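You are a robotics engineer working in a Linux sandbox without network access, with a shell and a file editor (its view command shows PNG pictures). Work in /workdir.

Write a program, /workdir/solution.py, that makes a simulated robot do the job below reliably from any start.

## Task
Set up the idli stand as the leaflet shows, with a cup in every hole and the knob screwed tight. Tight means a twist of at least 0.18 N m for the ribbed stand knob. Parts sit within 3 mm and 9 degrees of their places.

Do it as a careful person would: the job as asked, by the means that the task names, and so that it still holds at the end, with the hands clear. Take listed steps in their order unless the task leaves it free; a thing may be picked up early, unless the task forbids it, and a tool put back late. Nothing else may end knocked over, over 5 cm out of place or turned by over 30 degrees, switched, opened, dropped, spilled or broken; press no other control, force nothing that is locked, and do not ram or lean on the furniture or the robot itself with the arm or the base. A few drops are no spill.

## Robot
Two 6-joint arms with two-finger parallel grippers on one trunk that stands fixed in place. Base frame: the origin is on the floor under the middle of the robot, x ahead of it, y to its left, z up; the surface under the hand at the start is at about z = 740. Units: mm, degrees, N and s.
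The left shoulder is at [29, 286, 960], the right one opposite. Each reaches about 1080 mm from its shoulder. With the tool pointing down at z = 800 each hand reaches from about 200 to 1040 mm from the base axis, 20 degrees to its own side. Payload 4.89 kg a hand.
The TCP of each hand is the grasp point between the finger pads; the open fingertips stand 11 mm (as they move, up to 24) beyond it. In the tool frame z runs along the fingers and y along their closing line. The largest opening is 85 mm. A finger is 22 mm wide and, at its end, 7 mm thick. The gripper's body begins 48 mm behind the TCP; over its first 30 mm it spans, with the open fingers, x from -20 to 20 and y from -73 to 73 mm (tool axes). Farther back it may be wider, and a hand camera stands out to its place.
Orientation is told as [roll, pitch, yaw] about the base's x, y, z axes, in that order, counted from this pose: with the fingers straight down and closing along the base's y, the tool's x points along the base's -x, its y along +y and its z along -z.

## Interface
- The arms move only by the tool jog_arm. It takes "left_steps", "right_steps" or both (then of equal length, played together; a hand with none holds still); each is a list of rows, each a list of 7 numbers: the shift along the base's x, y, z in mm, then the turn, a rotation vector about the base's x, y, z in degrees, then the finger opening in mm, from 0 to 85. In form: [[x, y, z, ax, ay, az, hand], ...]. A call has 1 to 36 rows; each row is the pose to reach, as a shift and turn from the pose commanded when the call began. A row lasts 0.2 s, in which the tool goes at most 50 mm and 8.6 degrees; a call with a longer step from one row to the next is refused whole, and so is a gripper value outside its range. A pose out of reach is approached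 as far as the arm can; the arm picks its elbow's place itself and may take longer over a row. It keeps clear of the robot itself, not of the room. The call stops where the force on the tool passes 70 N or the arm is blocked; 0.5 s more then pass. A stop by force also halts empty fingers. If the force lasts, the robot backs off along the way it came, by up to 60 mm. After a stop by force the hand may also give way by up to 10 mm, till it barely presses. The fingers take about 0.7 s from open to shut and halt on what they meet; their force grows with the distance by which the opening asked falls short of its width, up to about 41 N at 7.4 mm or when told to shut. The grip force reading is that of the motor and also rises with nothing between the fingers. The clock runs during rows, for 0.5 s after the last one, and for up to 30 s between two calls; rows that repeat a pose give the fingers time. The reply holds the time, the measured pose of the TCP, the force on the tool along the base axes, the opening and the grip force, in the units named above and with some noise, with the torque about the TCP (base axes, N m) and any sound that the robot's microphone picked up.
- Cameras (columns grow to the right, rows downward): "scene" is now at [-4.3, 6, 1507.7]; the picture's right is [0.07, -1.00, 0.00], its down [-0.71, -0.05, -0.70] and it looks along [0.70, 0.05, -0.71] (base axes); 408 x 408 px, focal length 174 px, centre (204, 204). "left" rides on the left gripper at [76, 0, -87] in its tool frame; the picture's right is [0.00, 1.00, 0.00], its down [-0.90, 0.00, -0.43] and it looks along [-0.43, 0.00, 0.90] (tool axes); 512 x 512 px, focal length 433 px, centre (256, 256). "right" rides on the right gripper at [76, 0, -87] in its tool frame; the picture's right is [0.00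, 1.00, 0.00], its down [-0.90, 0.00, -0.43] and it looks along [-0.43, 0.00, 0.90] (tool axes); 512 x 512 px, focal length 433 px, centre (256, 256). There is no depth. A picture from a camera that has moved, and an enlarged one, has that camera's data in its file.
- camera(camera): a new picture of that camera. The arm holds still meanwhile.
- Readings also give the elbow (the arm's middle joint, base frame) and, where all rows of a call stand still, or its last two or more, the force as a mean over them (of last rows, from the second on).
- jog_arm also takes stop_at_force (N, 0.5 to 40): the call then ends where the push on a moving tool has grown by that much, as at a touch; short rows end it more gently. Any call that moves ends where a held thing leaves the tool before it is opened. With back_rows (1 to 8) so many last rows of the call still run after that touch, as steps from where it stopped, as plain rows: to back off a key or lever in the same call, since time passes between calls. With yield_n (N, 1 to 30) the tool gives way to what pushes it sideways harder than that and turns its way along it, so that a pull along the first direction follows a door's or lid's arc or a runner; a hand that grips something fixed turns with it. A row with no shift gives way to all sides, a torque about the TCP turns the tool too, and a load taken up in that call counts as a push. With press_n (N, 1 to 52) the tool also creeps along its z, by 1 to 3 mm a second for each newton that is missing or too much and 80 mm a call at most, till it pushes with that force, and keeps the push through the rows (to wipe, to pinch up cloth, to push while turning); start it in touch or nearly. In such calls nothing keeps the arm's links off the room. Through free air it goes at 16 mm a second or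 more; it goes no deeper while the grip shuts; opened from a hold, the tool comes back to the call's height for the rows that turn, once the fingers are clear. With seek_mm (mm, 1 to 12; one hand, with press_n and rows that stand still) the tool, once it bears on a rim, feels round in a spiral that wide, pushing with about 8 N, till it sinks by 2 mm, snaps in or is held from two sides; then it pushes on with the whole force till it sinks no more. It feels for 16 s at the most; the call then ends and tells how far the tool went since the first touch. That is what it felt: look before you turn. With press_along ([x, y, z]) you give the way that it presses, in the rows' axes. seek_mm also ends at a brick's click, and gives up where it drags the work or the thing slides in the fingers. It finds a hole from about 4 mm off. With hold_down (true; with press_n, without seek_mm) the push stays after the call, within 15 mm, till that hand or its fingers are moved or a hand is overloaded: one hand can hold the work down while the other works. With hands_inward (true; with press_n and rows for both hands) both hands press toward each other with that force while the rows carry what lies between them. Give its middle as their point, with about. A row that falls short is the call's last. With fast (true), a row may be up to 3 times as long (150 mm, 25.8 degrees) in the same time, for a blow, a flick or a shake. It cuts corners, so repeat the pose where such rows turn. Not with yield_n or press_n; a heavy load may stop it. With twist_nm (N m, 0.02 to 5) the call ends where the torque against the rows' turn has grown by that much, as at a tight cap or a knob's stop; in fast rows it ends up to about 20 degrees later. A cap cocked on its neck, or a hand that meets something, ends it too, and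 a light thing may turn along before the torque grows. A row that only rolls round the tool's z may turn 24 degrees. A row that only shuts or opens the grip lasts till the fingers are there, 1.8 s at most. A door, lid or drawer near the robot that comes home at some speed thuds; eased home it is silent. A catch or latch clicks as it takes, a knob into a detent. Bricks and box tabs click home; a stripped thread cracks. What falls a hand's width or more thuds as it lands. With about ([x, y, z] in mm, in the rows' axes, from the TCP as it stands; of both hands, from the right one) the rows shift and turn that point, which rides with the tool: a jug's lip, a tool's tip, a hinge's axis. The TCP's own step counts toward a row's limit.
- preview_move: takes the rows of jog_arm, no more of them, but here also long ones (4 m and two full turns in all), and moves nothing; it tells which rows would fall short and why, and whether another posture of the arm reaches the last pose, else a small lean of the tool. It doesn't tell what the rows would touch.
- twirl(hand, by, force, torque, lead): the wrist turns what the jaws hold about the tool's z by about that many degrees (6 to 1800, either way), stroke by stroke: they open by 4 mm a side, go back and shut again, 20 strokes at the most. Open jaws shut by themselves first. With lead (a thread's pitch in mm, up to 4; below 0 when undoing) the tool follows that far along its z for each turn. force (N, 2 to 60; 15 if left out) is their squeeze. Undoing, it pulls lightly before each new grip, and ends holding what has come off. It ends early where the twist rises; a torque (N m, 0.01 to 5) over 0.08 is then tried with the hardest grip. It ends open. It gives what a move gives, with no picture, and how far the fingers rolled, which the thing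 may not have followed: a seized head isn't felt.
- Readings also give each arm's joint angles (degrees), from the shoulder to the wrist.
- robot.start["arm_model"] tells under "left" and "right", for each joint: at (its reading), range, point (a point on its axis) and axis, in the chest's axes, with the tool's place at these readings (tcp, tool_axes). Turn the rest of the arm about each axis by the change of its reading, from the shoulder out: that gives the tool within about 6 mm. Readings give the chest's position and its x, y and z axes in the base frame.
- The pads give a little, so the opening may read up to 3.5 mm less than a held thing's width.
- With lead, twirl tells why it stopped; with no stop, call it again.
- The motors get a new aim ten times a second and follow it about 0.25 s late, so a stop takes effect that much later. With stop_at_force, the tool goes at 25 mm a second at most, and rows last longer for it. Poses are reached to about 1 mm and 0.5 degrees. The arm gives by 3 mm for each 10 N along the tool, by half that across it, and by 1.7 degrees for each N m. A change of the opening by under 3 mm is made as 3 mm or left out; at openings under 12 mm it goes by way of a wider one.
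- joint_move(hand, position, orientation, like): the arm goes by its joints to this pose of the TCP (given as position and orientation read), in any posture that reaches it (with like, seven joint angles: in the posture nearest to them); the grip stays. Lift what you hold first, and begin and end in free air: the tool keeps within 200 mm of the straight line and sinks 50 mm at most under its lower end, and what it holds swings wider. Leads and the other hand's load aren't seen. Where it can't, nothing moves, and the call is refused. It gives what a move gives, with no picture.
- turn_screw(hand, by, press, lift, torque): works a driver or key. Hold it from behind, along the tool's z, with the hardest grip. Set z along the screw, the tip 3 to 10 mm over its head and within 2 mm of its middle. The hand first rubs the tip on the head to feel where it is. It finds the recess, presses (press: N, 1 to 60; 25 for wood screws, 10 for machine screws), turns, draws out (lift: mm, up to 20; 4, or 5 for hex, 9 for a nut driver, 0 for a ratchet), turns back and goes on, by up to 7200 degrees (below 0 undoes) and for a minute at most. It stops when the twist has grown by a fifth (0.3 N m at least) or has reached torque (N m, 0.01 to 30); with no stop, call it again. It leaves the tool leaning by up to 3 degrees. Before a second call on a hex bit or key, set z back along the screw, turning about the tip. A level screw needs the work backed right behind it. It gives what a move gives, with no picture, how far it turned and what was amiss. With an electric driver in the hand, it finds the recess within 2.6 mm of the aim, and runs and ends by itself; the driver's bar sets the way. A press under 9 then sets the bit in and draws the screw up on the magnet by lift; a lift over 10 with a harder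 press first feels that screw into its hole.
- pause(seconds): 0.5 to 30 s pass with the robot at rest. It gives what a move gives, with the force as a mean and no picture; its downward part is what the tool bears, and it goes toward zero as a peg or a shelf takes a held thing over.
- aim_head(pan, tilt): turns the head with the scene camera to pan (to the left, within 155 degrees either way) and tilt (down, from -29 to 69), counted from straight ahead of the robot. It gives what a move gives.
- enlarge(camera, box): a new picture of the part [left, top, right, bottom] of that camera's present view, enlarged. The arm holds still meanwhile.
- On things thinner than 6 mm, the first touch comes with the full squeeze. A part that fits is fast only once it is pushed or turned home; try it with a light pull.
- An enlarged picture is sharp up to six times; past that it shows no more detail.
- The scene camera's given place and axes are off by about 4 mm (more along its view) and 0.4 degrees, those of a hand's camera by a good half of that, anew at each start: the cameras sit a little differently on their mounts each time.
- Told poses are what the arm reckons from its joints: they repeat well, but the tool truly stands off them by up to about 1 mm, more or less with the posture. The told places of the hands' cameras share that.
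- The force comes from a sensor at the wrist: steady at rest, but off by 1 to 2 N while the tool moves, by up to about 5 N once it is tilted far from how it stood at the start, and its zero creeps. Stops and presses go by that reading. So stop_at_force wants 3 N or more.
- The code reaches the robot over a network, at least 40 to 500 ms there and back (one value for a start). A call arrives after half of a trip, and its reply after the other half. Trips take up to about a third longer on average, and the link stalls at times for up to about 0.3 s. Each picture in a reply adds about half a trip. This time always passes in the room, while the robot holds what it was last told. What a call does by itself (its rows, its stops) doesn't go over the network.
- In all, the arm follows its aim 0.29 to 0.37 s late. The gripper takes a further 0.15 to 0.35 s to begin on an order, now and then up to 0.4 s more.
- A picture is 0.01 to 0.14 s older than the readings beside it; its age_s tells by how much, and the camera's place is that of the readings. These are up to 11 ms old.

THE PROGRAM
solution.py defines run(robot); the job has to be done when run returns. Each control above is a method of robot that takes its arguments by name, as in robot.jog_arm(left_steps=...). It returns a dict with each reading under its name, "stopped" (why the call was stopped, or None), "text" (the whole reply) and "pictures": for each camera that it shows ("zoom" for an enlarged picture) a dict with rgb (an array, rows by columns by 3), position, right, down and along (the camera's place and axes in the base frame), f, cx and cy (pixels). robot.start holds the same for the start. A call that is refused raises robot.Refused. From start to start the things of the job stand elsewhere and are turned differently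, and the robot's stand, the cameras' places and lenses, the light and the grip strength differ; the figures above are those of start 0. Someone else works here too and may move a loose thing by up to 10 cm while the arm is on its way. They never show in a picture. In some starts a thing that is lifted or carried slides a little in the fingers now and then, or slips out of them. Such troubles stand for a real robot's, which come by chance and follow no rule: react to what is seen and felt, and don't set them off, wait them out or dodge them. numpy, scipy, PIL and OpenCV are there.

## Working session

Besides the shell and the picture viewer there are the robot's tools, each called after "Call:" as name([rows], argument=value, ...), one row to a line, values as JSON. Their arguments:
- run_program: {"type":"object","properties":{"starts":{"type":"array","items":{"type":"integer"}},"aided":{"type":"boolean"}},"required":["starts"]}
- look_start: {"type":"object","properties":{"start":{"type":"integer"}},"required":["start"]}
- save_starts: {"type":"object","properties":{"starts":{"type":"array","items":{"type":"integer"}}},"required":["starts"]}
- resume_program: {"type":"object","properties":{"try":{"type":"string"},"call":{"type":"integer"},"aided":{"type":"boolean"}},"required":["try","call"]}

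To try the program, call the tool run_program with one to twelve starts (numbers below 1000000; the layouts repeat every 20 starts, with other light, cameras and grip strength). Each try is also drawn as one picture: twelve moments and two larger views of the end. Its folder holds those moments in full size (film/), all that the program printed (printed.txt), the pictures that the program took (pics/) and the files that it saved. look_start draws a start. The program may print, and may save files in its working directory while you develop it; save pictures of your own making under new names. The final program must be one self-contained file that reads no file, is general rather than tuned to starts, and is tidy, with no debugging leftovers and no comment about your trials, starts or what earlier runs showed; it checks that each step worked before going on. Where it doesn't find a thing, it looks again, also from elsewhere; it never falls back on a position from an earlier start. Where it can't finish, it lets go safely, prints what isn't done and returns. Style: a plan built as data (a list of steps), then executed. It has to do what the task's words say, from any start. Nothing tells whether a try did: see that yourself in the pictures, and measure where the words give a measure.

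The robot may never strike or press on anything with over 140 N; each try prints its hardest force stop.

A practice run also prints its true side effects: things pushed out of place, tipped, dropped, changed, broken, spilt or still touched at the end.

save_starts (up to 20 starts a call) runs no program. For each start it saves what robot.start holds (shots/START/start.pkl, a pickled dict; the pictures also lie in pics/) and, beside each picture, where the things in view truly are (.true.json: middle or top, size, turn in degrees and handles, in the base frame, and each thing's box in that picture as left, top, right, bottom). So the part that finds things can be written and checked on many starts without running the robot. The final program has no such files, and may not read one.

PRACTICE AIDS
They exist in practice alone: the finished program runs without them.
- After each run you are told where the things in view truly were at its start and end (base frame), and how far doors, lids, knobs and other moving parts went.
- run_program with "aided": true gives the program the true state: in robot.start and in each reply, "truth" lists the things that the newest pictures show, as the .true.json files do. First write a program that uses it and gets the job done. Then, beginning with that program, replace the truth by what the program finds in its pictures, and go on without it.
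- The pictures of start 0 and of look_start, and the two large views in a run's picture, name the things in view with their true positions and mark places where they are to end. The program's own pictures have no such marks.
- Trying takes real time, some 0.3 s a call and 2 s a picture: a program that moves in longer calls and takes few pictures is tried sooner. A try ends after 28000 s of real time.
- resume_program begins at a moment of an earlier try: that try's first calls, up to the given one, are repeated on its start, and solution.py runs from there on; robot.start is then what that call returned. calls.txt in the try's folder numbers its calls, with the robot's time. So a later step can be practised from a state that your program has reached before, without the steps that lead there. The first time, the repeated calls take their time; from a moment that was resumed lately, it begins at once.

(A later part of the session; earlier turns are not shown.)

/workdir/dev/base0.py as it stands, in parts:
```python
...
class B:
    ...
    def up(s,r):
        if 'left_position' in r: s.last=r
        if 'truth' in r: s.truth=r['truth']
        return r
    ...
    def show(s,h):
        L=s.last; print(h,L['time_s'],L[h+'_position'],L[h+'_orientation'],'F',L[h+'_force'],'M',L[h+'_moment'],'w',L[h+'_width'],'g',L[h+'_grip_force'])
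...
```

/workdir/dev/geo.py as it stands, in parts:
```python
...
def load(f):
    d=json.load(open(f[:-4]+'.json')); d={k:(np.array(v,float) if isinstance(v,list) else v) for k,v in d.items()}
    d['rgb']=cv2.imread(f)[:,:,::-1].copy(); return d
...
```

```bash
cd /workdir; cat > dev/vis.py <<'E'
from dataclasses import dataclass, field, replace

import cv2
import numpy as np
from scipy import ndimage
from scipy.spatial.transform import Rotation

UP = np.array([0.0, 0.0, 1.0])
TABLE = 740.0
TRAY = TABLE + 4.0

HOLE_CIRCLE = 47.5
HOLES = [HOLE_CIRCLE * np.array([np.cos(a), np.sin(a)]) for a in np.radians([45, 135, 225, 315])]
VENTS = [r * np.array([np.cos(a), np.sin(a)]) for a in np.radians([0, 90, 180, 270]) for r in (52.5, 60.5, 68.5)]


@dataclass(frozen=True)
class Drum:
    """A cylinder in a part's frame; `edges` names what shows of it: top, bottom, wall."""
    radius: float
    bottom: float
    top: float
    edges: str = "tbw"
    centre: tuple = (0.0, 0.0)
    hollow: bool = False


SHAPES = {
    "foot": [Drum(62, 0, 3, "t"), Drum(5.0, 12, 142, ""), Drum(2.8, 146, 162, "w")],
    "spacer": [Drum(11.5, 0.5, 23.5), Drum(6.6, 23.9, 24, "t", hollow=True)],
    "plate": [Drum(76, 0, 4, "tb"), Drum(11, 7, 21.3, "tw")]
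             + [Drum(22.5, 0, 4, "tb", tuple(c), True) for c in HOLES]
             + [Drum(1.9, 0, 4, "t", tuple(c), True) for c in VENTS],
    "cup": [Drum(26, 10, 26), Drum(16, 0, 10, "")],
    "knob": [Drum(14.7, 17, 29), Drum(9, 5, 17, "w"), Drum(11, 0.5, 4, "bw")],
}


def unit(v):
    return v / np.maximum(np.linalg.norm(v, axis=-1, keepdims=True), 1e-9)


def turn(axis, degrees):
    return Rotation.from_euler(axis, degrees, degrees=True).as_matrix()


@dataclass(eq=False)
class Part:
    """A part's pose: `pos` is the middle of its underside, the z of `rot` its axis."""
    kind: str
    pos: np.ndarray
    rot: np.ndarray = field(default_factory=lambda: np.eye(3))
    score: float = 0.0

    @property
    def yaw(self):
        return np.degrees(np.arctan2(self.rot[1, 0], self.rot[0, 0]))

    @property
    def tilt(self):
        return np.degrees(np.arccos(np.clip(self.rot[2, 2], -1, 1)))

    def local(self, points):
        return (points - self.pos) @ self.rot

    def world(self, points):
        return self.pos + np.asarray(points) @ self.rot.T

    def hides(self, points, eye):
        """Which of the points this part hides from the eye."""
        start = self.local(points)
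        way = self.local(eye) - start
        way[:, 2] += 1e-9
        hidden = np.zeros(len(points), bool)
        for drum in SHAPES[self.kind]:
            if drum.hollow:
                continue
            slab = (np.array([[drum.bottom + 0.05], [drum.top - 0.05]]) - start[:, 2]) / way[:, 2]
            a = (way[:, :2] ** 2).sum(1) + 1e-9
            b = (way[:, :2] * start[:, :2]).sum(1) / a
            c = ((start[:, :2] ** 2).sum(1) - (drum.radius - 0.1) ** 2) / a
            root = np.sqrt(np.maximum(b * b - c, 0))
            enter = np.maximum(np.maximum(slab.min(0), -b - root), 0)
            leave = np.minimum(np.minimum(slab.max(0), -b + root), 1)
            blocked = leave > enter
            ends = start[:, :2] + np.stack([enter, leave])[..., None] * way[:, :2]
            for hole in SHAPES[self.kind]:
                if hole.hollow and hole.bottom <= drum.bottom:
                    blocked &= (np.linalg.norm(ends - hole.centre, axis=2) > hole.radius + 0.1).any(0)
            hidden |= blocked
        return hidden

    def outline(self, eye, spacing):
        """Points of the edges that show from the eye, with their tangents and outward directions."""
        seen_from = self.local(eye)
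        rows = []
        for k, drum in enumerate(SHAPES[self.kind]):
            centre = np.array([*drum.centre, 0.0])
            count = int(np.clip(2 * np.pi * drum.radius / spacing, 4, 96))
            angle = (np.arange(count) + 0.5) * 2 * np.pi / count
            out = np.column_stack([np.cos(angle), np.sin(angle), 0 * angle])
            for letter, height in (("t", drum.top), ("b", drum.bottom)):
                if letter in drum.edges:
                    rows.append((centre + drum.radius * out + height * UP, np.cross(UP, out), -out if drum.hollow else out, np.full((count,1),k*3+'tb'.index(letter))))
            reach = np.hypot(*seen_from[:2])
            if "w" in drum.edges and reach > 2 * drum.radius:
                heights = np.arange(drum.bottom + spacing / 2, drum.top, spacing)[:, None]
                for side in (-1, 1):
                    angle = np.arctan2(seen_from[1], seen_from[0]) + side * np.arccos(drum.radius / reach)
                    out = np.array([np.cos(angle), np.sin(angle), 0.0]) + 0 * heights
                    rows.append((drum.radius * out + heights * UP, UP + 0 * heights, out, np.full((len(heights),1),k*3+2)))
        points, along, out, tag = (np.vstack(column) for column in zip(*rows))
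        points = self.world(points)
        shown = ~self.hides(points, eye)
        self.tag=tag[shown,0]
        return points[shown], along[shown] @ self.rot.T, out[shown] @ self.rot.T


class View:
    """A picture with its camera's pose, and the things that stand in the camera's way."""

    def __init__(self, picture, mount=np.zeros(6), screens=()):
        axes = Rotation.from_matrix(np.column_stack([picture[k] for k in ("right", "down", "along")])).as_matrix()
        self.eye = np.asarray(picture["position"], float) + axes @ mount[:3]
        self.axes = axes @ Rotation.from_rotvec(mount[3:]).as_matrix()
        self.f = float(picture["f"])
        self.centre = np.array([picture["cx"], picture["cy"]], float) - 0.5
        self.rgb = np.asarray(picture["rgb"], np.float32)
        self.tone = cv2.GaussianBlur(np.log(self.rgb + 25), (0, 0), 0.7)
        self.screens = list(screens)

    def project(self, points):
        local = (points - self.eye) @ self.axes
        return self.centre + self.f * local[..., :2] / np.maximum(local[..., 2:], 1.0)

    def scale(self, point):
        """Pixels per millimetre at a point."""
        return self.f / max((point - self.eye) @ self.axes[:, 2], 1.0)

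    def shows(self, points, margin=2, but=None):
        pixels = self.project(points)
        shown = ((pixels > margin) & (pixels < np.array(self.rgb.shape[1::-1]) - 1 - margin)).all(-1)
        for screen in self.screens:
            if screen is not but:
                shown &= ~screen.hides(points, self.eye)
        return shown

    def edges(self, part, spacing=None):
        """The part's visible edge points, their pixels, their normals in the picture, and their share of all."""
        spacing = spacing or max(1.0, 3.0 / self.scale(part.pos))
        points, along, out = part.outline(self.eye, spacing)
        shown = self.shows(points)
        points, along, out = points[shown], along[shown], out[shown]
        self.tag=part.tag[shown]
        pixels = self.project(points)
        normal = unit(self.project(points + 0.1 * along) - pixels)[:, ::-1] * [1, -1]
        flip = ((self.project(points + 0.1 * out) - pixels) * normal).sum(1) < 0
        normal[flip] *= -1
        return points, pixels, normal, shown.mean()


def sample(image, pixels):
    flat = pixels.reshape(-1, pixels.shape[-2], 2).astype(np.float32)
    values = cv2.remap(image, flat, None, cv2.INTER_LINEAR, borderMode=cv2.BORDER_REPLICATE)
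    return values.reshape(pixels.shape[:-1] + image.shape[2:])


def soft(strength, half=0.03):
    return strength / (np.abs(strength) + half)


def nearest_edges(view, pixels, normal, reach):
    """For each edge point, the offset along its normal to the likeliest edge in the picture, and a weight."""
    steps = np.arange(-np.ceil(2 * reach) - 4, np.ceil(2 * reach) + 5) * 0.5
    line = pixels[:, None] + steps[:, None] * normal[:, None]
    side = normal[:, None, ::-1] * [1, -1]
    profile = sum(sample(view.tone, line + k * side) for k in (-1, 0, 1)) / 3
    slope = np.sqrt(((profile[:, 2:] - profile[:, :-2]) ** 2).mean(2))
    left, mid, right = slope[:, :-2], slope[:, 1:-1], slope[:, 2:]
    merit = soft(mid) * ((mid >= left) & (mid > right)) * np.exp(-0.5 * (steps[2:-2] / (0.7 * reach)) ** 2)
    pick = np.arange(len(pixels)), merit.argmax(1)
    left, mid, right = left[pick], mid[pick], right[pick]
    offset = steps[2:-2][pick[1]] + 0.25 * np.clip((right - left) / np.maximum(2 * mid - left - right, 1e-6), -1, 1)
    return offset, soft(mid) ** 2 * (merit[pick] > 0)


def edge_equations(view, part, reach):
    """Weighted linear equations that take the part's edges onto the picture's: shift and turn, base axes."""
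    points, pixels, normal, _ = view.edges(part)
    if len(points) < 4:
        return np.zeros((0, 3)), np.zeros((0, 3)), np.zeros(0), np.zeros(0)
    reach = max(1.5, reach * view.scale(part.pos))
    offset, weight = nearest_edges(view, pixels, normal, reach)
    weight = weight / (1 + (offset / (0.4 * reach)) ** 2) ** 2
    pull = np.stack([((view.project(points + 0.01 * e) - pixels) * normal).sum(1) / 0.01 for e in np.eye(3)], 1)
    return points, pull, offset, np.sqrt(weight) / (1.0 + 0.15 * view.scale(part.pos))


def refine(views, part, spread, frame=np.eye(3), reaches=(3, 2, 1.5, 1, 0.7, 0.5, 0.5)):
    """Fit a part's pose to the pictures. `spread` is the doubt about it: mm and degrees in the frame's axes."""
    spread = np.asarray(spread, float) * [1, 1, 1, *[np.pi / 180] * 3]
    change, fitted = np.zeros(6), part
    for reach in reaches:
        matrix, wanted = np.eye(6), -change
        for view in views:
            points, pull, offset, weight = edge_equations(view, fitted, reach)
            rows = np.hstack([pull @ frame, np.cross(points - fitted.pos, pull) @ frame]) * spread * weight[:, None]
            matrix, wanted = matrix + rows.T @ rows, wanted + rows.T @ (offset * weight)
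        change = change + np.linalg.solve(matrix, wanted)
        shift, spin = (change * spread).reshape(2, 3) @ frame.T
        fitted = replace(part, pos=part.pos + shift, rot=Rotation.from_rotvec(spin).as_matrix() @ part.rot)
    return fitted
E
cat > dev/t1.py <<'E'
import sys,pickle,glob; sys.path.insert(0,'dev')
from vis import *; from geo import load
np.set_printoptions(precision=2,suppress=True,linewidth=160)
def draw(v,parts,k=1):
    im=cv2.resize(v.rgb[:,:,::-1].astype(np.uint8),None,fx=k,fy=k,interpolation=cv2.INTER_CUBIC)
    for p in parts:
        for u in v.edges(p)[1]: cv2.circle(im,tuple(int(round(x)) for x in ((u+.5)*k-.5)),1 if k>1 else 0,(0,0,255),-1)
    return im
def resid(v,p,reach=1.0):
    pts,px,n,_=v.edges(p); o,w=nearest_edges(v,px,n,reach*v.scale(p.pos)); out={}
    for t in np.unique(v.tag):
        m=v.tag==t
        if t<20: out[f'{t//3}{"tbw"[t%3]}']=(round(float(np.median(o[m])/v.scale(p.pos)),2),round(float(w[m].mean()),1))
    return out
if __name__=='__main__':
    ims=[]
    for f,kind,pos in [('004_start0/pics/005_zoom','spacer',[810,405,744]),('004_start0/pics/007_zoom','spacer',[810,405,744]),('004_start0/pics/010_zoom','plate',[618,256,744]),('004_start0/pics/013_zoom','plate',[618,256,744]),
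      ('004_start0/pics/023_zoom','cup',[594,-368,744]),('004_start0/pics/026_zoom','cup',[594,-368,744]),('004_start0/pics/028_zoom','foot',[735,50,740]),('005_start0/pics/002_zoom','knob',[941,376,740]),('005_start0/pics/005_zoom','knob',[941,376,740]),('005_start0/pics/007_zoom','knob',[941,376,740]),('006_start0/pics/017_left','foot',[735,50,740]),('006_start0/pics/022_left','plate',[618,256,744])]:
        v=View(load(f'runs/{f}.png')); p=refine([v],Part(kind,np.array(pos,float)),[5,5,.01,0,0,3],reaches=(5,4,3,2,1.5,1,.7,.5,.5))
        print(f,kind,p.pos,resid(v,p)); ims.append(draw(v,[p]))
    cv2.imwrite('view/a.jpg',np.vstack([np.hstack(ims[i:i+4]) for i in(0,4,8)]),[1,92])
E
python3 dev/t1.py
```

```text
004_start0/pics/005_zoom spacer [812.15 406.54 744.  ] {'0t': (-0.1, 0.4), '0b': (-0.14, 0.2), '0w': (0.05, 0.6), '1t': (-0.09, 0.3)}
004_start0/pics/007_zoom spacer [809.3  404.82 744.  ] {'0t': (0.0, 0.3), '1t': (0.07, 0.4)}
004_start0/pics/010_zoom plate [622.45 257.19 744.  ] {'0t': (-0.29, 0.8), '1t': (-0.03, 0.5), '2t': (-0.08, 0.9), '2b': (-0.25, 0.7), '3t': (-0.04, 0.9), '3b': (-0.11, 0.8), '4t': (-0.01, 0.9), '4b': (-0.06, 0.8), '5t': (-0.05, 0.9), '5b': (-0.2, 0.8), '6t': (0.05, 0.9)}
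004_start0/pics/013_zoom plate [623.55 257.26 744.  ] {'1t': (0.05, 0.5), '1w': (0.24, 0.7), '2t': (-0.04, 0.9), '2b': (-0.13, 0.3), '3t': (0.4, 0.9), '3b': (-0.1, 0.5), '4t': (0.45, 0.9), '4b': (-0.07, 0.4), '5t': (-0.07, 0.9), '5b': (-0.29, 0.3), '6t': (-0.02, 0.9)}
004_start0/pics/023_zoom cup [ 594.84 -364.37  744.  ] {'0t': (-0.14, 0.9), '0b': (-0.21, 0.2), '0w': (-0.73, 0.5)}
004_start0/pics/026_zoom cup [ 594.47 -366.74  744.  ] {'0t': (-0.14, 0.5)}
004_start0/pics/028_zoom foot [737.7   50.74 740.  ] {'0t': (0.01, 0.3), '2w': (-0.06, 0.3)}
005_start0/pics/002_zoom knob [942.98 376.5  740.  ] {'0t': (-0.05, 0.2), '0b': (-0.03, 0.2), '0w': (-0.24, 0.6), '1w': (-0.11, 0.3), '2b': (-0.04, 0.2), '2w': (-0.02, 0.5)}
005_start0/pics/005_zoom knob [944.27 374.41 740.  ] {'0t': (0.04, 0.3), '0b': (-0.04, 0.3), '0w': (-0.29, 0.7), '1w': (0.17, 0.3), '2b': (-0.04, 0.4), '2w': (-0.42, 0.5)}
005_start0/pics/007_zoom knob [942.1  376.64 740.  ] {'0t': (0.11, 0.3), '0b': (-0.23, 0.4), '0w': (0.01, 0.5), '2b': (-0.11, 0.2)}
006_start0/pics/017_left foot [737.45  50.9  740.  ] {'0t': (0.09, 0.3)}
006_start0/pics/022_left plate [620.7  256.87 744.  ] {'0t': (0.31, 0.9), '0b': (0.94, 0.9), '1t': (-0.03, 0.4), '1w': (0.08, 0.5), '2t': (-0.23, 0.9), '2b': (-0.69, 0.6), '3t': (0.12, 0.9), '3b': (-0.27, 0.4), '4t': (0.07, 0.9), '4b': (-0.55, 0.6), '5t': (-0.24, 0.9), '5b': (-0.76, 0.6), '6t': (0.13, 0.9)}
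```

View /workdir/view/a.jpg

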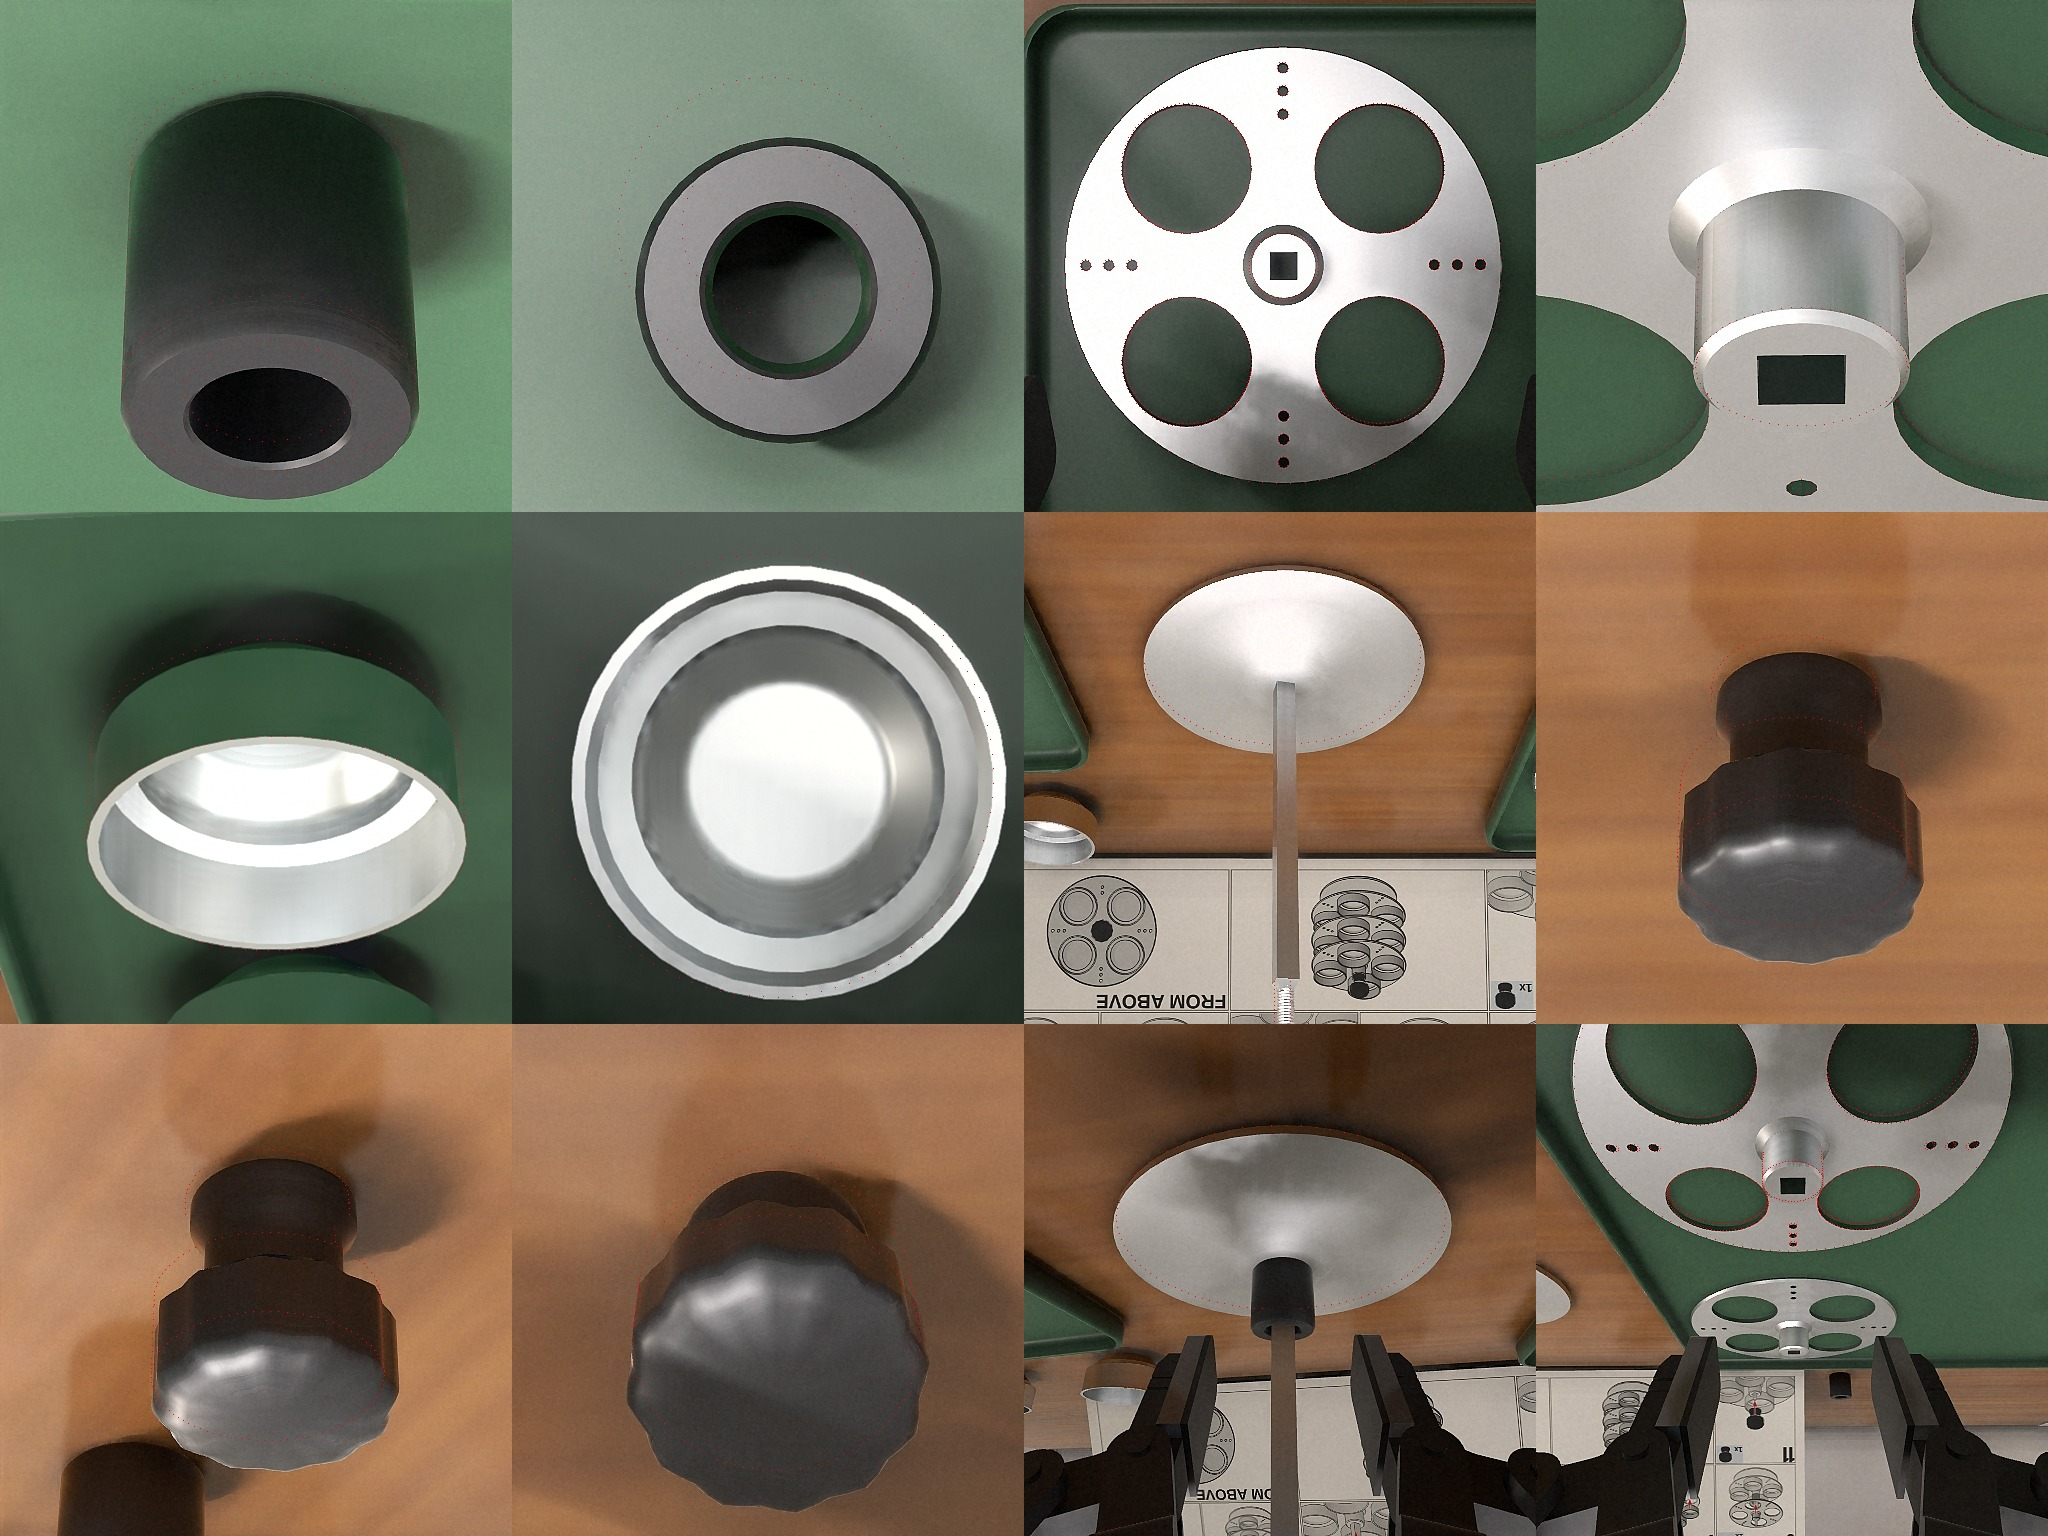

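```bash
cd /workdir; python3 - <<'E'
s=open('dev/vis.py').read()
s=s.replace('''        self.tone = cv2.GaussianBlur(np.log(self.rgb + 25), (0, 0), 0.7)
        self.screens = list(screens)
''','''        self.screens = list(screens)
        self.tones = {}

    def tone(self, blur=0.7):
        """The picture's logarithm, smoothed, so that edges count alike in light and in shade."""
        blur = round(0.7 * 1.4 ** max(0, round(np.log(blur / 0.7) / np.log(1.4))), 2)
        if blur not in self.tones:
            self.tones[blur] = cv2.GaussianBlur(np.log(self.rgb + 25), (0, 0), blur)
        return self.tones[blur]
''')
s=s.replace("sample(view.tone, line + k * side)","sample(view.tone(), line + k * side)")
s=s.replace("merit = soft(mid) * (","merit = np.sqrt(mid) * (")
s+='''

def contrast(view, points, normal, blur):
    """How clearly the picture has an edge with the given normal at each point: about -1 to 1."""
    pixels, tone, gap = view.project(points), view.tone(blur), 0.6 + 1.2 * blur
    across, along = (np.sqrt(((sample(tone, pixels + gap * way) - sample(tone, pixels - gap * way)) ** 2).mean(-1))
                     for way in (normal, normal[:, ::-1] * [1, -1]))
    return (across - along) / (across + along + 0.12)


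def match(view, part, slack=0.4):
    """How well the picture shows the part at this pose."""
    points, _, normal, share = view.edges(part)
    if len(points) < 8:
        return 0.0
    return float(contrast(view, points[None], normal, slack * view.scale(part.pos) / 2).mean())


def search(views, part, span, frame=np.eye(3)):
    """The best shift of the part within a box of half-widths `span` in the frame's axes, coarse to fine."""
    span = np.asarray(span, float)
    while span.max() > 0.8:
        step = span.max() / (9 if np.count_nonzero(span) < 3 else 5)
        grid = np.meshgrid(*[np.arange(-round(s / step), round(s / step) + 1) * step for s in span])
        shifts = np.stack(grid, -1).reshape(-1, 3)
        scores = -0.02 * np.linalg.norm(shifts, axis=1) / span.max()
        for view in views:
            points, _, normal, _ = view.edges(part, max(2.0, step, 4 / view.scale(part.pos)))
            if len(points) >= 4:
                moved = points + (shifts @ frame.T)[:, None]
                scores += contrast(view, moved, normal, 0.55 * step * view.scale(part.pos)).mean(1)
        part = replace(part, pos=part.pos + frame @ shifts[scores.argmax()])
        span = np.minimum(span, 1.5 * step)
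    return part


def spin_plate(views, plate):
    """The plate turned about its axis to where its holes show."""
    turned = [replace(plate, rot=plate.rot @ turn("z", angle)) for angle in range(-45, 45, 3)]
    return max(turned, key=lambda p: sum(match(view, p, 3.0) for view in views))


def calibrate(pictures, part, screens=None):
    """How a hand's camera sits on its mount, from pictures of one resting part taken from several sides."""
    spread = np.array([3, 3, 3, *np.radians([0.3] * 3), 20, 20, 0.3, 0, 0, 0.3])
    seen = []
    for picture in pictures:
        view = View(picture)
        found = refine([view], search([view], part, (9, 9, 6)), (3, 3, 3, 0, 0, 3))
        points, pull, offset, weight = edge_equations(view, found, 0.7)
        seen.append((found.local(points), points, pull, offset, weight / np.sqrt(len(points) / 30), view))

    def misfit(x):
        x = x * spread
        pose = replace(part, pos=part.pos + x[6:9], rot=Rotation.from_rotvec(x[9:]).as_matrix() @ part.rot)
        errors = [x / np.maximum(spread, 1e-9)]
        for local, points, pull, offset, weight, view in seen:
            round_part = part.kind != "plate"
            place = (pose.world(local) - view.eye) @ view.axes
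            told = view.eye + (place - x[:3]) @ Rotation.from_rotvec(x[3:6]).as_matrix() @ view.axes.T
            errors.append((((told - points) * pull).sum(1) - offset) * weight)
        return np.concatenate(errors)

    from scipy.optimize import least_squares
    x = least_squares(misfit, np.zeros(12), loss='soft_l1').x * spread
    return x[:6], x[6:]
'''
open('dev/vis.py','w').write(s)
E
cat > dev/t2.py <<'E'
import sys,pickle,glob; sys.path.insert(0,'dev')
from vis import *; from geo import load; from t1 import *
mounts={}
for s in[2,5,8,11,15,16]:
    d=f'runs/009_start{s}'; log=pickle.load(open(d+'/log.pkl','rb')); F=sorted(glob.glob(d+'/pics/*.png'))[3:]
    def T(i,n): 
        t=log[i][2]; t=t['things'] if isinstance(t,dict) else t
        return [x for x in t if n in x['name']]
    t=T(6,'plate')[0]; P=Part('plate',np.array([*t['centre'][:2],744.]),turn('z',t['yaw']))
    pics=[load(f) for f in F[3:7]]
    if s==16: print([T(i,'plate')[0]['centre'] for i in range(2,8)]); pics=pics[-1:]
    def each(m): 
        o=[]
        for p in pics:
            v=View(p,m); q=refine([v],search([v],P,(9,9,6)),(3,3,3,0,0,3)); o.append([*(q.pos-P.pos),q.yaw-P.yaw,match(v,q)])
        return np.array(o),resid(v,q)
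    m,x=calibrate(pics,P); mounts[s,'left']=m
    print(s,'mount',m[:3],np.degrees(m[3:]),'part',x[:3]); a,b=each(np.zeros(6)),each(m); print(np.hstack([a[0],b[0]])); print(b[1])
    cs=T(13,'cup'); pics=[load(f) for f in F[11:14]]; c0=np.array(T(1,'cup')[0]['centre'])+[0,-130,0]
    t=min(cs,key=lambda t:np.linalg.norm(t['centre']-c0)); P=Part('cup',np.array([*t['centre'][:2],744.]))
    m,x=calibrate(pics,P); mounts[s,'right']=m
    print(s,'R mount',m[:3],np.degrees(m[3:]),'part',x[:3]); a,b=each(np.zeros(6)),each(m); print(np.hstack([a[0],b[0]]))
pickle.dump(mounts,open('dev/mounts.pkl','wb'))
E
time python3 dev/t2.py
```

```text
2 mount [-1.11  2.44 -6.24] [ 0.13 -0.08  0.01] part [-0.03 -1.4  -0.76]
[[ 1.75 -2.31 -7.18  0.22  0.63  0.08 -1.63 -0.84  0.19  0.63]
 [ 1.05  0.1  -7.3   0.16  0.68  0.05 -1.37 -0.96  0.13  0.68]
 [-1.19  0.12 -7.36  0.18  0.67  0.11 -1.13 -1.02  0.15  0.67]
 [ 3.9   0.   -5.22  0.31  0.57 -0.52 -1.41 -0.76  0.25  0.57]]
{'0t': (-0.11, 0.8), '0b': (-0.19, 0.7), '1t': (-0.67, 0.7), '1w': (0.05, 0.6), '2t': (0.0, 0.9), '2b': (-0.67, 0.7), '3t': (0.0, 0.8), '3b': (-0.62, 0.6), '4t': (-0.06, 0.9), '4b': (-0.89, 0.6), '5t': (-0.04, 0.9), '5b': (-1.01, 0.7), '6t': (0.22, 0.9)}
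2 R mount [1.72 3.76 5.93] [ 0.26 -0.14 -0.1 ] part [0.04 0.55 0.02]
[[-1.74  5.29  5.47  0.    0.62  0.06  1.86  2.45  0.    0.56]
 [-6.6   0.04  6.27 -0.    0.58 -1.69  1.21  2.28 -0.    0.57]
 [ 1.05 -3.04 -0.38  0.    0.61 -1.3  -0.61  3.29  0.    0.62]]
5 mount [ 1.43  0.53 -3.26] [ 0.33  0.08 -0.05] part [-0.57 -1.07 -0.46]
[[-1.85 -3.83 -3.11 -0.64  0.64 -0.46 -1.3  -0.88 -0.57  0.64]
 [ 2.12 -2.85 -3.24 -0.69  0.67 -0.12 -1.03 -1.06 -0.64  0.67]
 [ 1.71  1.14 -2.84 -0.68  0.66 -0.47 -0.77 -0.52 -0.61  0.66]
 [ 2.34 -1.93 -1.44 -0.79  0.6  -0.95 -1.27 -0.5  -0.71  0.6 ]]
{'0t': (0.02, 0.8), '0b': (-0.33, 0.7), '1t': (-0.3, 0.6), '1w': (0.08, 0.5), '2t': (0.13, 0.8), '2b': (-0.71, 0.6), '3t': (0.13, 0.8), '3b': (-0.66, 0.6), '4t': (0.07, 0.8), '4b': (-0.84, 0.6), '5t': (0.07, 0.9), '5b': (-0.93, 0.6), '6t': (0.42, 0.9)}
5 R mount [1.54 0.4  5.63] [ 0.01  0.04 -0.01] part [1.14 1.53 0.02]
[[-0.86  2.06  2.63  0.    0.63  1.16  2.03  0.38  0.    0.56]
 [-1.82 -0.07  5.1  -0.    0.58  0.92  1.63  0.21 -0.    0.58]
 [ 2.31 -1.69  5.78 -0.    0.61  1.12  1.29  0.95 -0.    0.61]]
8 mount [-0.04  0.91 -2.83] [ 0.22 -0.06  0.04] part [ 1.28  0.74 -0.88]
[[ 1.86 -0.62 -3.71  0.12  0.64  1.34  0.57 -1.29  0.06  0.64]
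 [ 2.92  1.05 -3.47  0.11  0.68  1.66  0.72 -1.1   0.06  0.68]
 [ 1.15  2.17 -3.29  0.12  0.68  1.23  0.88 -0.95  0.06  0.68]
 [ 2.75  0.87 -1.89  0.1   0.57  0.64  0.61 -0.78  0.03  0.57]]
{'0t': (-0.09, 0.8), '0b': (-0.18, 0.7), '1t': (-0.69, 0.7), '1w': (0.09, 0.5), '2t': (0.03, 0.9), '2b': (-0.72, 0.7), '3t': (0.01, 0.8), '3b': (-0.63, 0.6), '4t': (-0.01, 0.9), '4b': (-0.88, 0.6), '5t': (-0.05, 0.9), '5b': (-0.96, 0.7), '6t': (0.21, 0.9)}
8 R mount [ 0.1   0.37 -0.1 ] [ 0.02 -0.04 -0.03] part [ 0.21  2.1  -0.  ]
[[ 0.33  2.38 -0.05 -0.    0.58  0.33  1.92 -0.17 -0.    0.59]
 [-0.09  2.07 -0.48 -0.    0.58  0.11  2.02 -0.19 -0.    0.58]
 [ 0.14  1.99 -0.23 -0.    0.63  0.25  2.21 -0.06 -0.    0.64]]
11 mount [-1.65  0.99 -1.33] [ 0.27 -0.13 -0.01] part [ 2.26  0.87 -0.56]
[[ 4.77  0.2  -1.88 -0.38  0.64  2.38  0.55 -0.96 -0.41  0.64]
 [ 3.2   3.24 -1.67 -0.4   0.68  2.45  0.96 -0.77 -0.43  0.68]
 [ 0.21  2.16 -1.46 -0.36  0.66  2.32  1.   -0.51 -0.38  0.67]
 [ 2.41  2.93 -0.74 -0.44  0.57  1.61  0.75 -0.46 -0.52  0.57]]
{'0t': (-0.03, 0.8), '0b': (-0.18, 0.7), '1t': (-0.55, 0.7), '1w': (0.15, 0.5), '2t': (0.05, 0.8), '2b': (-0.71, 0.7), '3t': (0.04, 0.8), '3b': (-0.76, 0.6), '4t': (0.02, 0.8), '4b': (-1.0, 0.6), '5t': (0.07, 0.9), '5b': (-0.95, 0.6), '6t': (0.29, 0.9)}
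11 R mount [ 0.88 -0.15  1.96] [0.1  0.06 0.01] part [-0.16  2.56  0.01]
[[-1.38  2.68  2.33  0.    0.56 -0.22  2.82  0.45 -0.    0.56]
 [-0.51  1.51  2.11 -0.    0.57 -0.14  2.61 -0.05 -0.    0.57]
 [ 0.91  2.09  1.77 -0.    0.61 -0.14  2.54 -0.06 -0.    0.61]]
15 mount [-1.29  2.12 -4.76] [ 0.23 -0.01  0.  ] part [ 0.38  1.74 -0.49]
[[ 1.81  0.77 -5.1  -0.1   0.61  0.34  1.56 -0.47 -0.11  0.61]
 [ 1.74  3.21 -5.35 -0.12  0.66  0.68  1.85 -0.77 -0.12  0.67]
 [-0.63  3.11 -5.32 -0.12  0.66  0.46  1.83 -0.72 -0.13  0.67]
 [ 3.25  3.09 -3.53 -0.19  0.57 -0.05  1.77 -0.51 -0.2   0.57]]
{'0t': (-0.01, 0.7), '0b': (-0.18, 0.7), '1t': (-0.55, 0.7), '1w': (-0.04, 0.5), '2t': (0.03, 0.8), '2b': (-0.77, 0.7), '3t': (0.03, 0.8), '3b': (-0.8, 0.6), '4t': (-0.04, 0.9), '4b': (-0.93, 0.6), '5t': (0.0, 0.9), '5b': (-0.94, 0.7), '6t': (0.25, 0.9)}
15 R mount [ 2.13 -0.19  7.27] [ 0.15  0.03 -0.03] part [-0.77  1.99  0.02]
[[-3.44  3.94  7.52 -0.    0.56 -0.77  1.84  0.21 -0.    0.56]
 [-3.28 -0.2   6.78 -0.    0.57 -0.89  2.1  -0.03 -0.    0.57]
 [ 1.08 -0.81  7.04 -0.    0.62 -0.7   1.98  0.08 -0.    0.62]]
[[589.0, 608.0, 755.0], [589.0, 608.0, 755.0], [589.0, 608.0, 755.0], [589.0, 608.0, 755.0], [566.0, 588.0, 755.0], [566.0, 588.0, 755.0]]
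16 mount [ 0.01  2.   -1.06] [-0.08 -0.   -0.01] part [ 4.9  -0.06 -0.02]
[[ 4.95 -0.07 -2.69 -0.09  0.57  5.   -0.07 -0.09 -0.08  0.57]]
{'0t': (-0.01, 0.8), '0b': (-0.12, 0.6), '1t': (-0.56, 0.7), '1w': (0.13, 0.4), '2t': (0.0, 0.8), '2b': (-0.78, 0.6), '3t': (-0.04, 0.9), '3b': (-0.94, 0.6), '4t': (-0.01, 0.9), '4b': (-0.94, 0.7), '5t': (0.03, 0.8), '5b': (-0.79, 0.7), '6t': (0.16, 0.8)}
16 R mount [0.64 2.13 1.56] [-0.05  0.03  0.  ] part [0.61 0.56 0.01]
[[-0.61  2.52 -0.45 -0.    0.57  0.54  1.46  0.99  0.    0.54]
 [-2.21 -0.22  0.46 -0.    0.55  0.6   0.56  0.   -0.    0.55]
 [ 0.89 -2.38  0.61 -0.    0.61  0.61  0.52  0.16 -0.    0.61]]
real	0m29.428s
user	0m29.653s
sys	0m2.060s
```

```bash
cd /workdir; python3 - <<'E'
s=open('dev/vis.py').read()
s=s.replace("sum(sample(view.tone(), line + k * side) for k in (-1, 0, 1)) / 3\n","sum(sample(view.smooth, line + k * side) for k in (-1, 0, 1)) / 3\n    profile /= profile.mean(1, keepdims=True) + 25\n")
s=s.replace("        self.tones = {}\n","        self.smooth = cv2.GaussianBlur(self.rgb, (0, 0), 0.7)\n        self.tones = {}\n")
open('dev/vis.py','w').write(s)
E
cat > dev/t3.py <<'E'
import sys,pickle,glob; sys.path.insert(0,'dev')
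from vis import *; from geo import load; from t1 import *
import vis
exec(open('dev/shapes_try.py').read())
L=lambda f:load(f'runs/{f}.png')
P=Part('plate',np.array([618,256,744.]))
m,x=calibrate([L('004_start0/pics/010_zoom'),L('004_start0/pics/000_left'),L('006_start0/pics/022_left'),L('004_start0/pics/013_zoom')],P); print(m[:3],np.degrees(m[3:]),x)
pickle.dump(m,open('dev/m0.pkl','wb'))
ims=[]
for f,kind,pos in [('004_start0/pics/005_zoom','spacer',[810,405,744]),('004_start0/pics/007_zoom','spacer',[810,405,744]),('004_start0/pics/010_zoom','plate',[618,256,744]),('004_start0/pics/013_zoom','plate',[618,256,744]),
  ('004_start0/pics/023_zoom','cup',[594,-368,744]),('004_start0/pics/026_zoom','cup',[594,-368,744]),('004_start0/pics/028_zoom','foot',[735,50,740]),('005_start0/pics/002_zoom','knob',[941,376,740]),('005_start0/pics/005_zoom','knob',[941,376,740]),('005_start0/pics/007_zoom','knob',[941,376,740]),('006_start0/pics/017_left','foot',[735,50,740]),('006_start0/pics/022_left','plate',[618,256,744])]:
    v=View(L(f),m if kind!='cup' else np.zeros(6)); p=refine([v],search([v],Part(kind,np.array(pos,float)),(8,8,5 if kind=='cup' else 0)),[2,2,2,0,0,3],reaches=(1.5,1,.7,.5,.5))
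    print(f[-8:],kind,p.pos,round(match(v,p),2),resid(v,p)); ims.append(draw(v,[p],2))
cv2.imwrite('view/a.jpg',cv2.resize(np.vstack([np.hstack([ims[j] for j in r]) for r in((0,3,6),(7,8,9))]),None,fx=.6,fy=.6,interpolation=cv2.INTER_AREA),[1,92])
E
cat > dev/shapes_try.py <<'E'
E
python3 dev/t3.py
```

```text
[ 0.25 -1.71  1.59] [ 0.22 -0.15  0.24] [ 1.8   0.87 -1.11  0.    0.    0.  ]
005_zoom spacer [810.6  406.29 744.63] 0.54 {'0t': (-0.02, 0.6), '0b': (0.03, 0.6), '0w': (-0.0, 0.7), '1t': (0.42, 0.9)}
007_zoom spacer [811.6  406.02 744.78] 0.74 {'0t': (-0.03, 0.8), '1t': (-0.09, 0.9)}
010_zoom plate [619.91 256.83 742.1 ] 0.61 {'0t': (-0.37, 0.9), '1t': (-0.86, 0.9), '2t': (-0.08, 0.9), '2b': (-0.44, 0.8), '3t': (-0.06, 0.9), '3b': (-0.45, 0.9), '4t': (-0.03, 0.9), '4b': (-0.29, 0.8), '5t': (-0.05, 0.9), '5b': (-0.41, 0.9), '6t': (0.05, 0.9)}
013_zoom plate [621.22 256.88 741.98] 0.48 {'1t': (-0.07, 0.5), '1w': (0.1, 0.7), '2t': (-0.12, 0.9), '2b': (-0.2, 0.3), '3t': (-0.12, 0.9), '3b': (-0.22, 0.5), '4t': (0.01, 0.9), '4b': (-0.4, 0.4), '5t': (-0.08, 0.9), '5b': (-0.26, 0.3), '6t': (-0.01, 0.9)}
023_zoom cup [ 601.15 -364.25  740.11] 0.5 {'0t': (0.17, 0.8), '0b': (-0.04, 0.6), '0w': (0.07, 0.6)}
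026_zoom cup [ 595.4  -364.68  739.99] 0.8 {'0t': (-0.01, 0.9)}
028_zoom foot [735.85  51.08 743.04] 0.66 {'0t': (0.04, 0.8), '2w': (0.05, 0.5)}
002_zoom knob [941.71 376.77 742.71] 0.38 {'0t': (0.07, 0.6), '0b': (0.12, 0.7), '0w': (0.4, 0.7), '1w': (0.01, 0.8), '2b': (0.08, 0.4), '2w': (-0.05, 0.6)}
005_zoom knob [943.14 377.16 742.62] 0.36 {'0t': (0.16, 0.6), '0b': (-0.03, 0.8), '0w': (0.44, 0.8), '1w': (-0.01, 0.8), '2b': (0.06, 0.5), '2w': (-0.03, 0.7)}
007_zoom knob [942.47 376.24 742.03] 0.34 {'0t': (-0.01, 0.6), '0b': (0.12, 0.6), '0w': (-0.02, 0.6), '2b': (0.4, 0.7)}
017_left foot [737.04  50.43 741.5 ] 0.44 {'0t': (0.32, 0.7)}
022_left plate [619.48 257.   742.39] 0.54 {'0t': (-0.16, 0.9), '1t': (-0.11, 0.4), '1w': (0.02, 0.5), '2t': (-0.07, 0.9), '2b': (-0.61, 0.6), '3t': (-0.09, 0.9), '3b': (-0.71, 0.5), '4t': (-0.1, 0.9), '4b': (-0.76, 0.6), '5t': (-0.06, 0.9), '5b': (-0.6, 0.7), '6t': (0.12, 0.9)}
```

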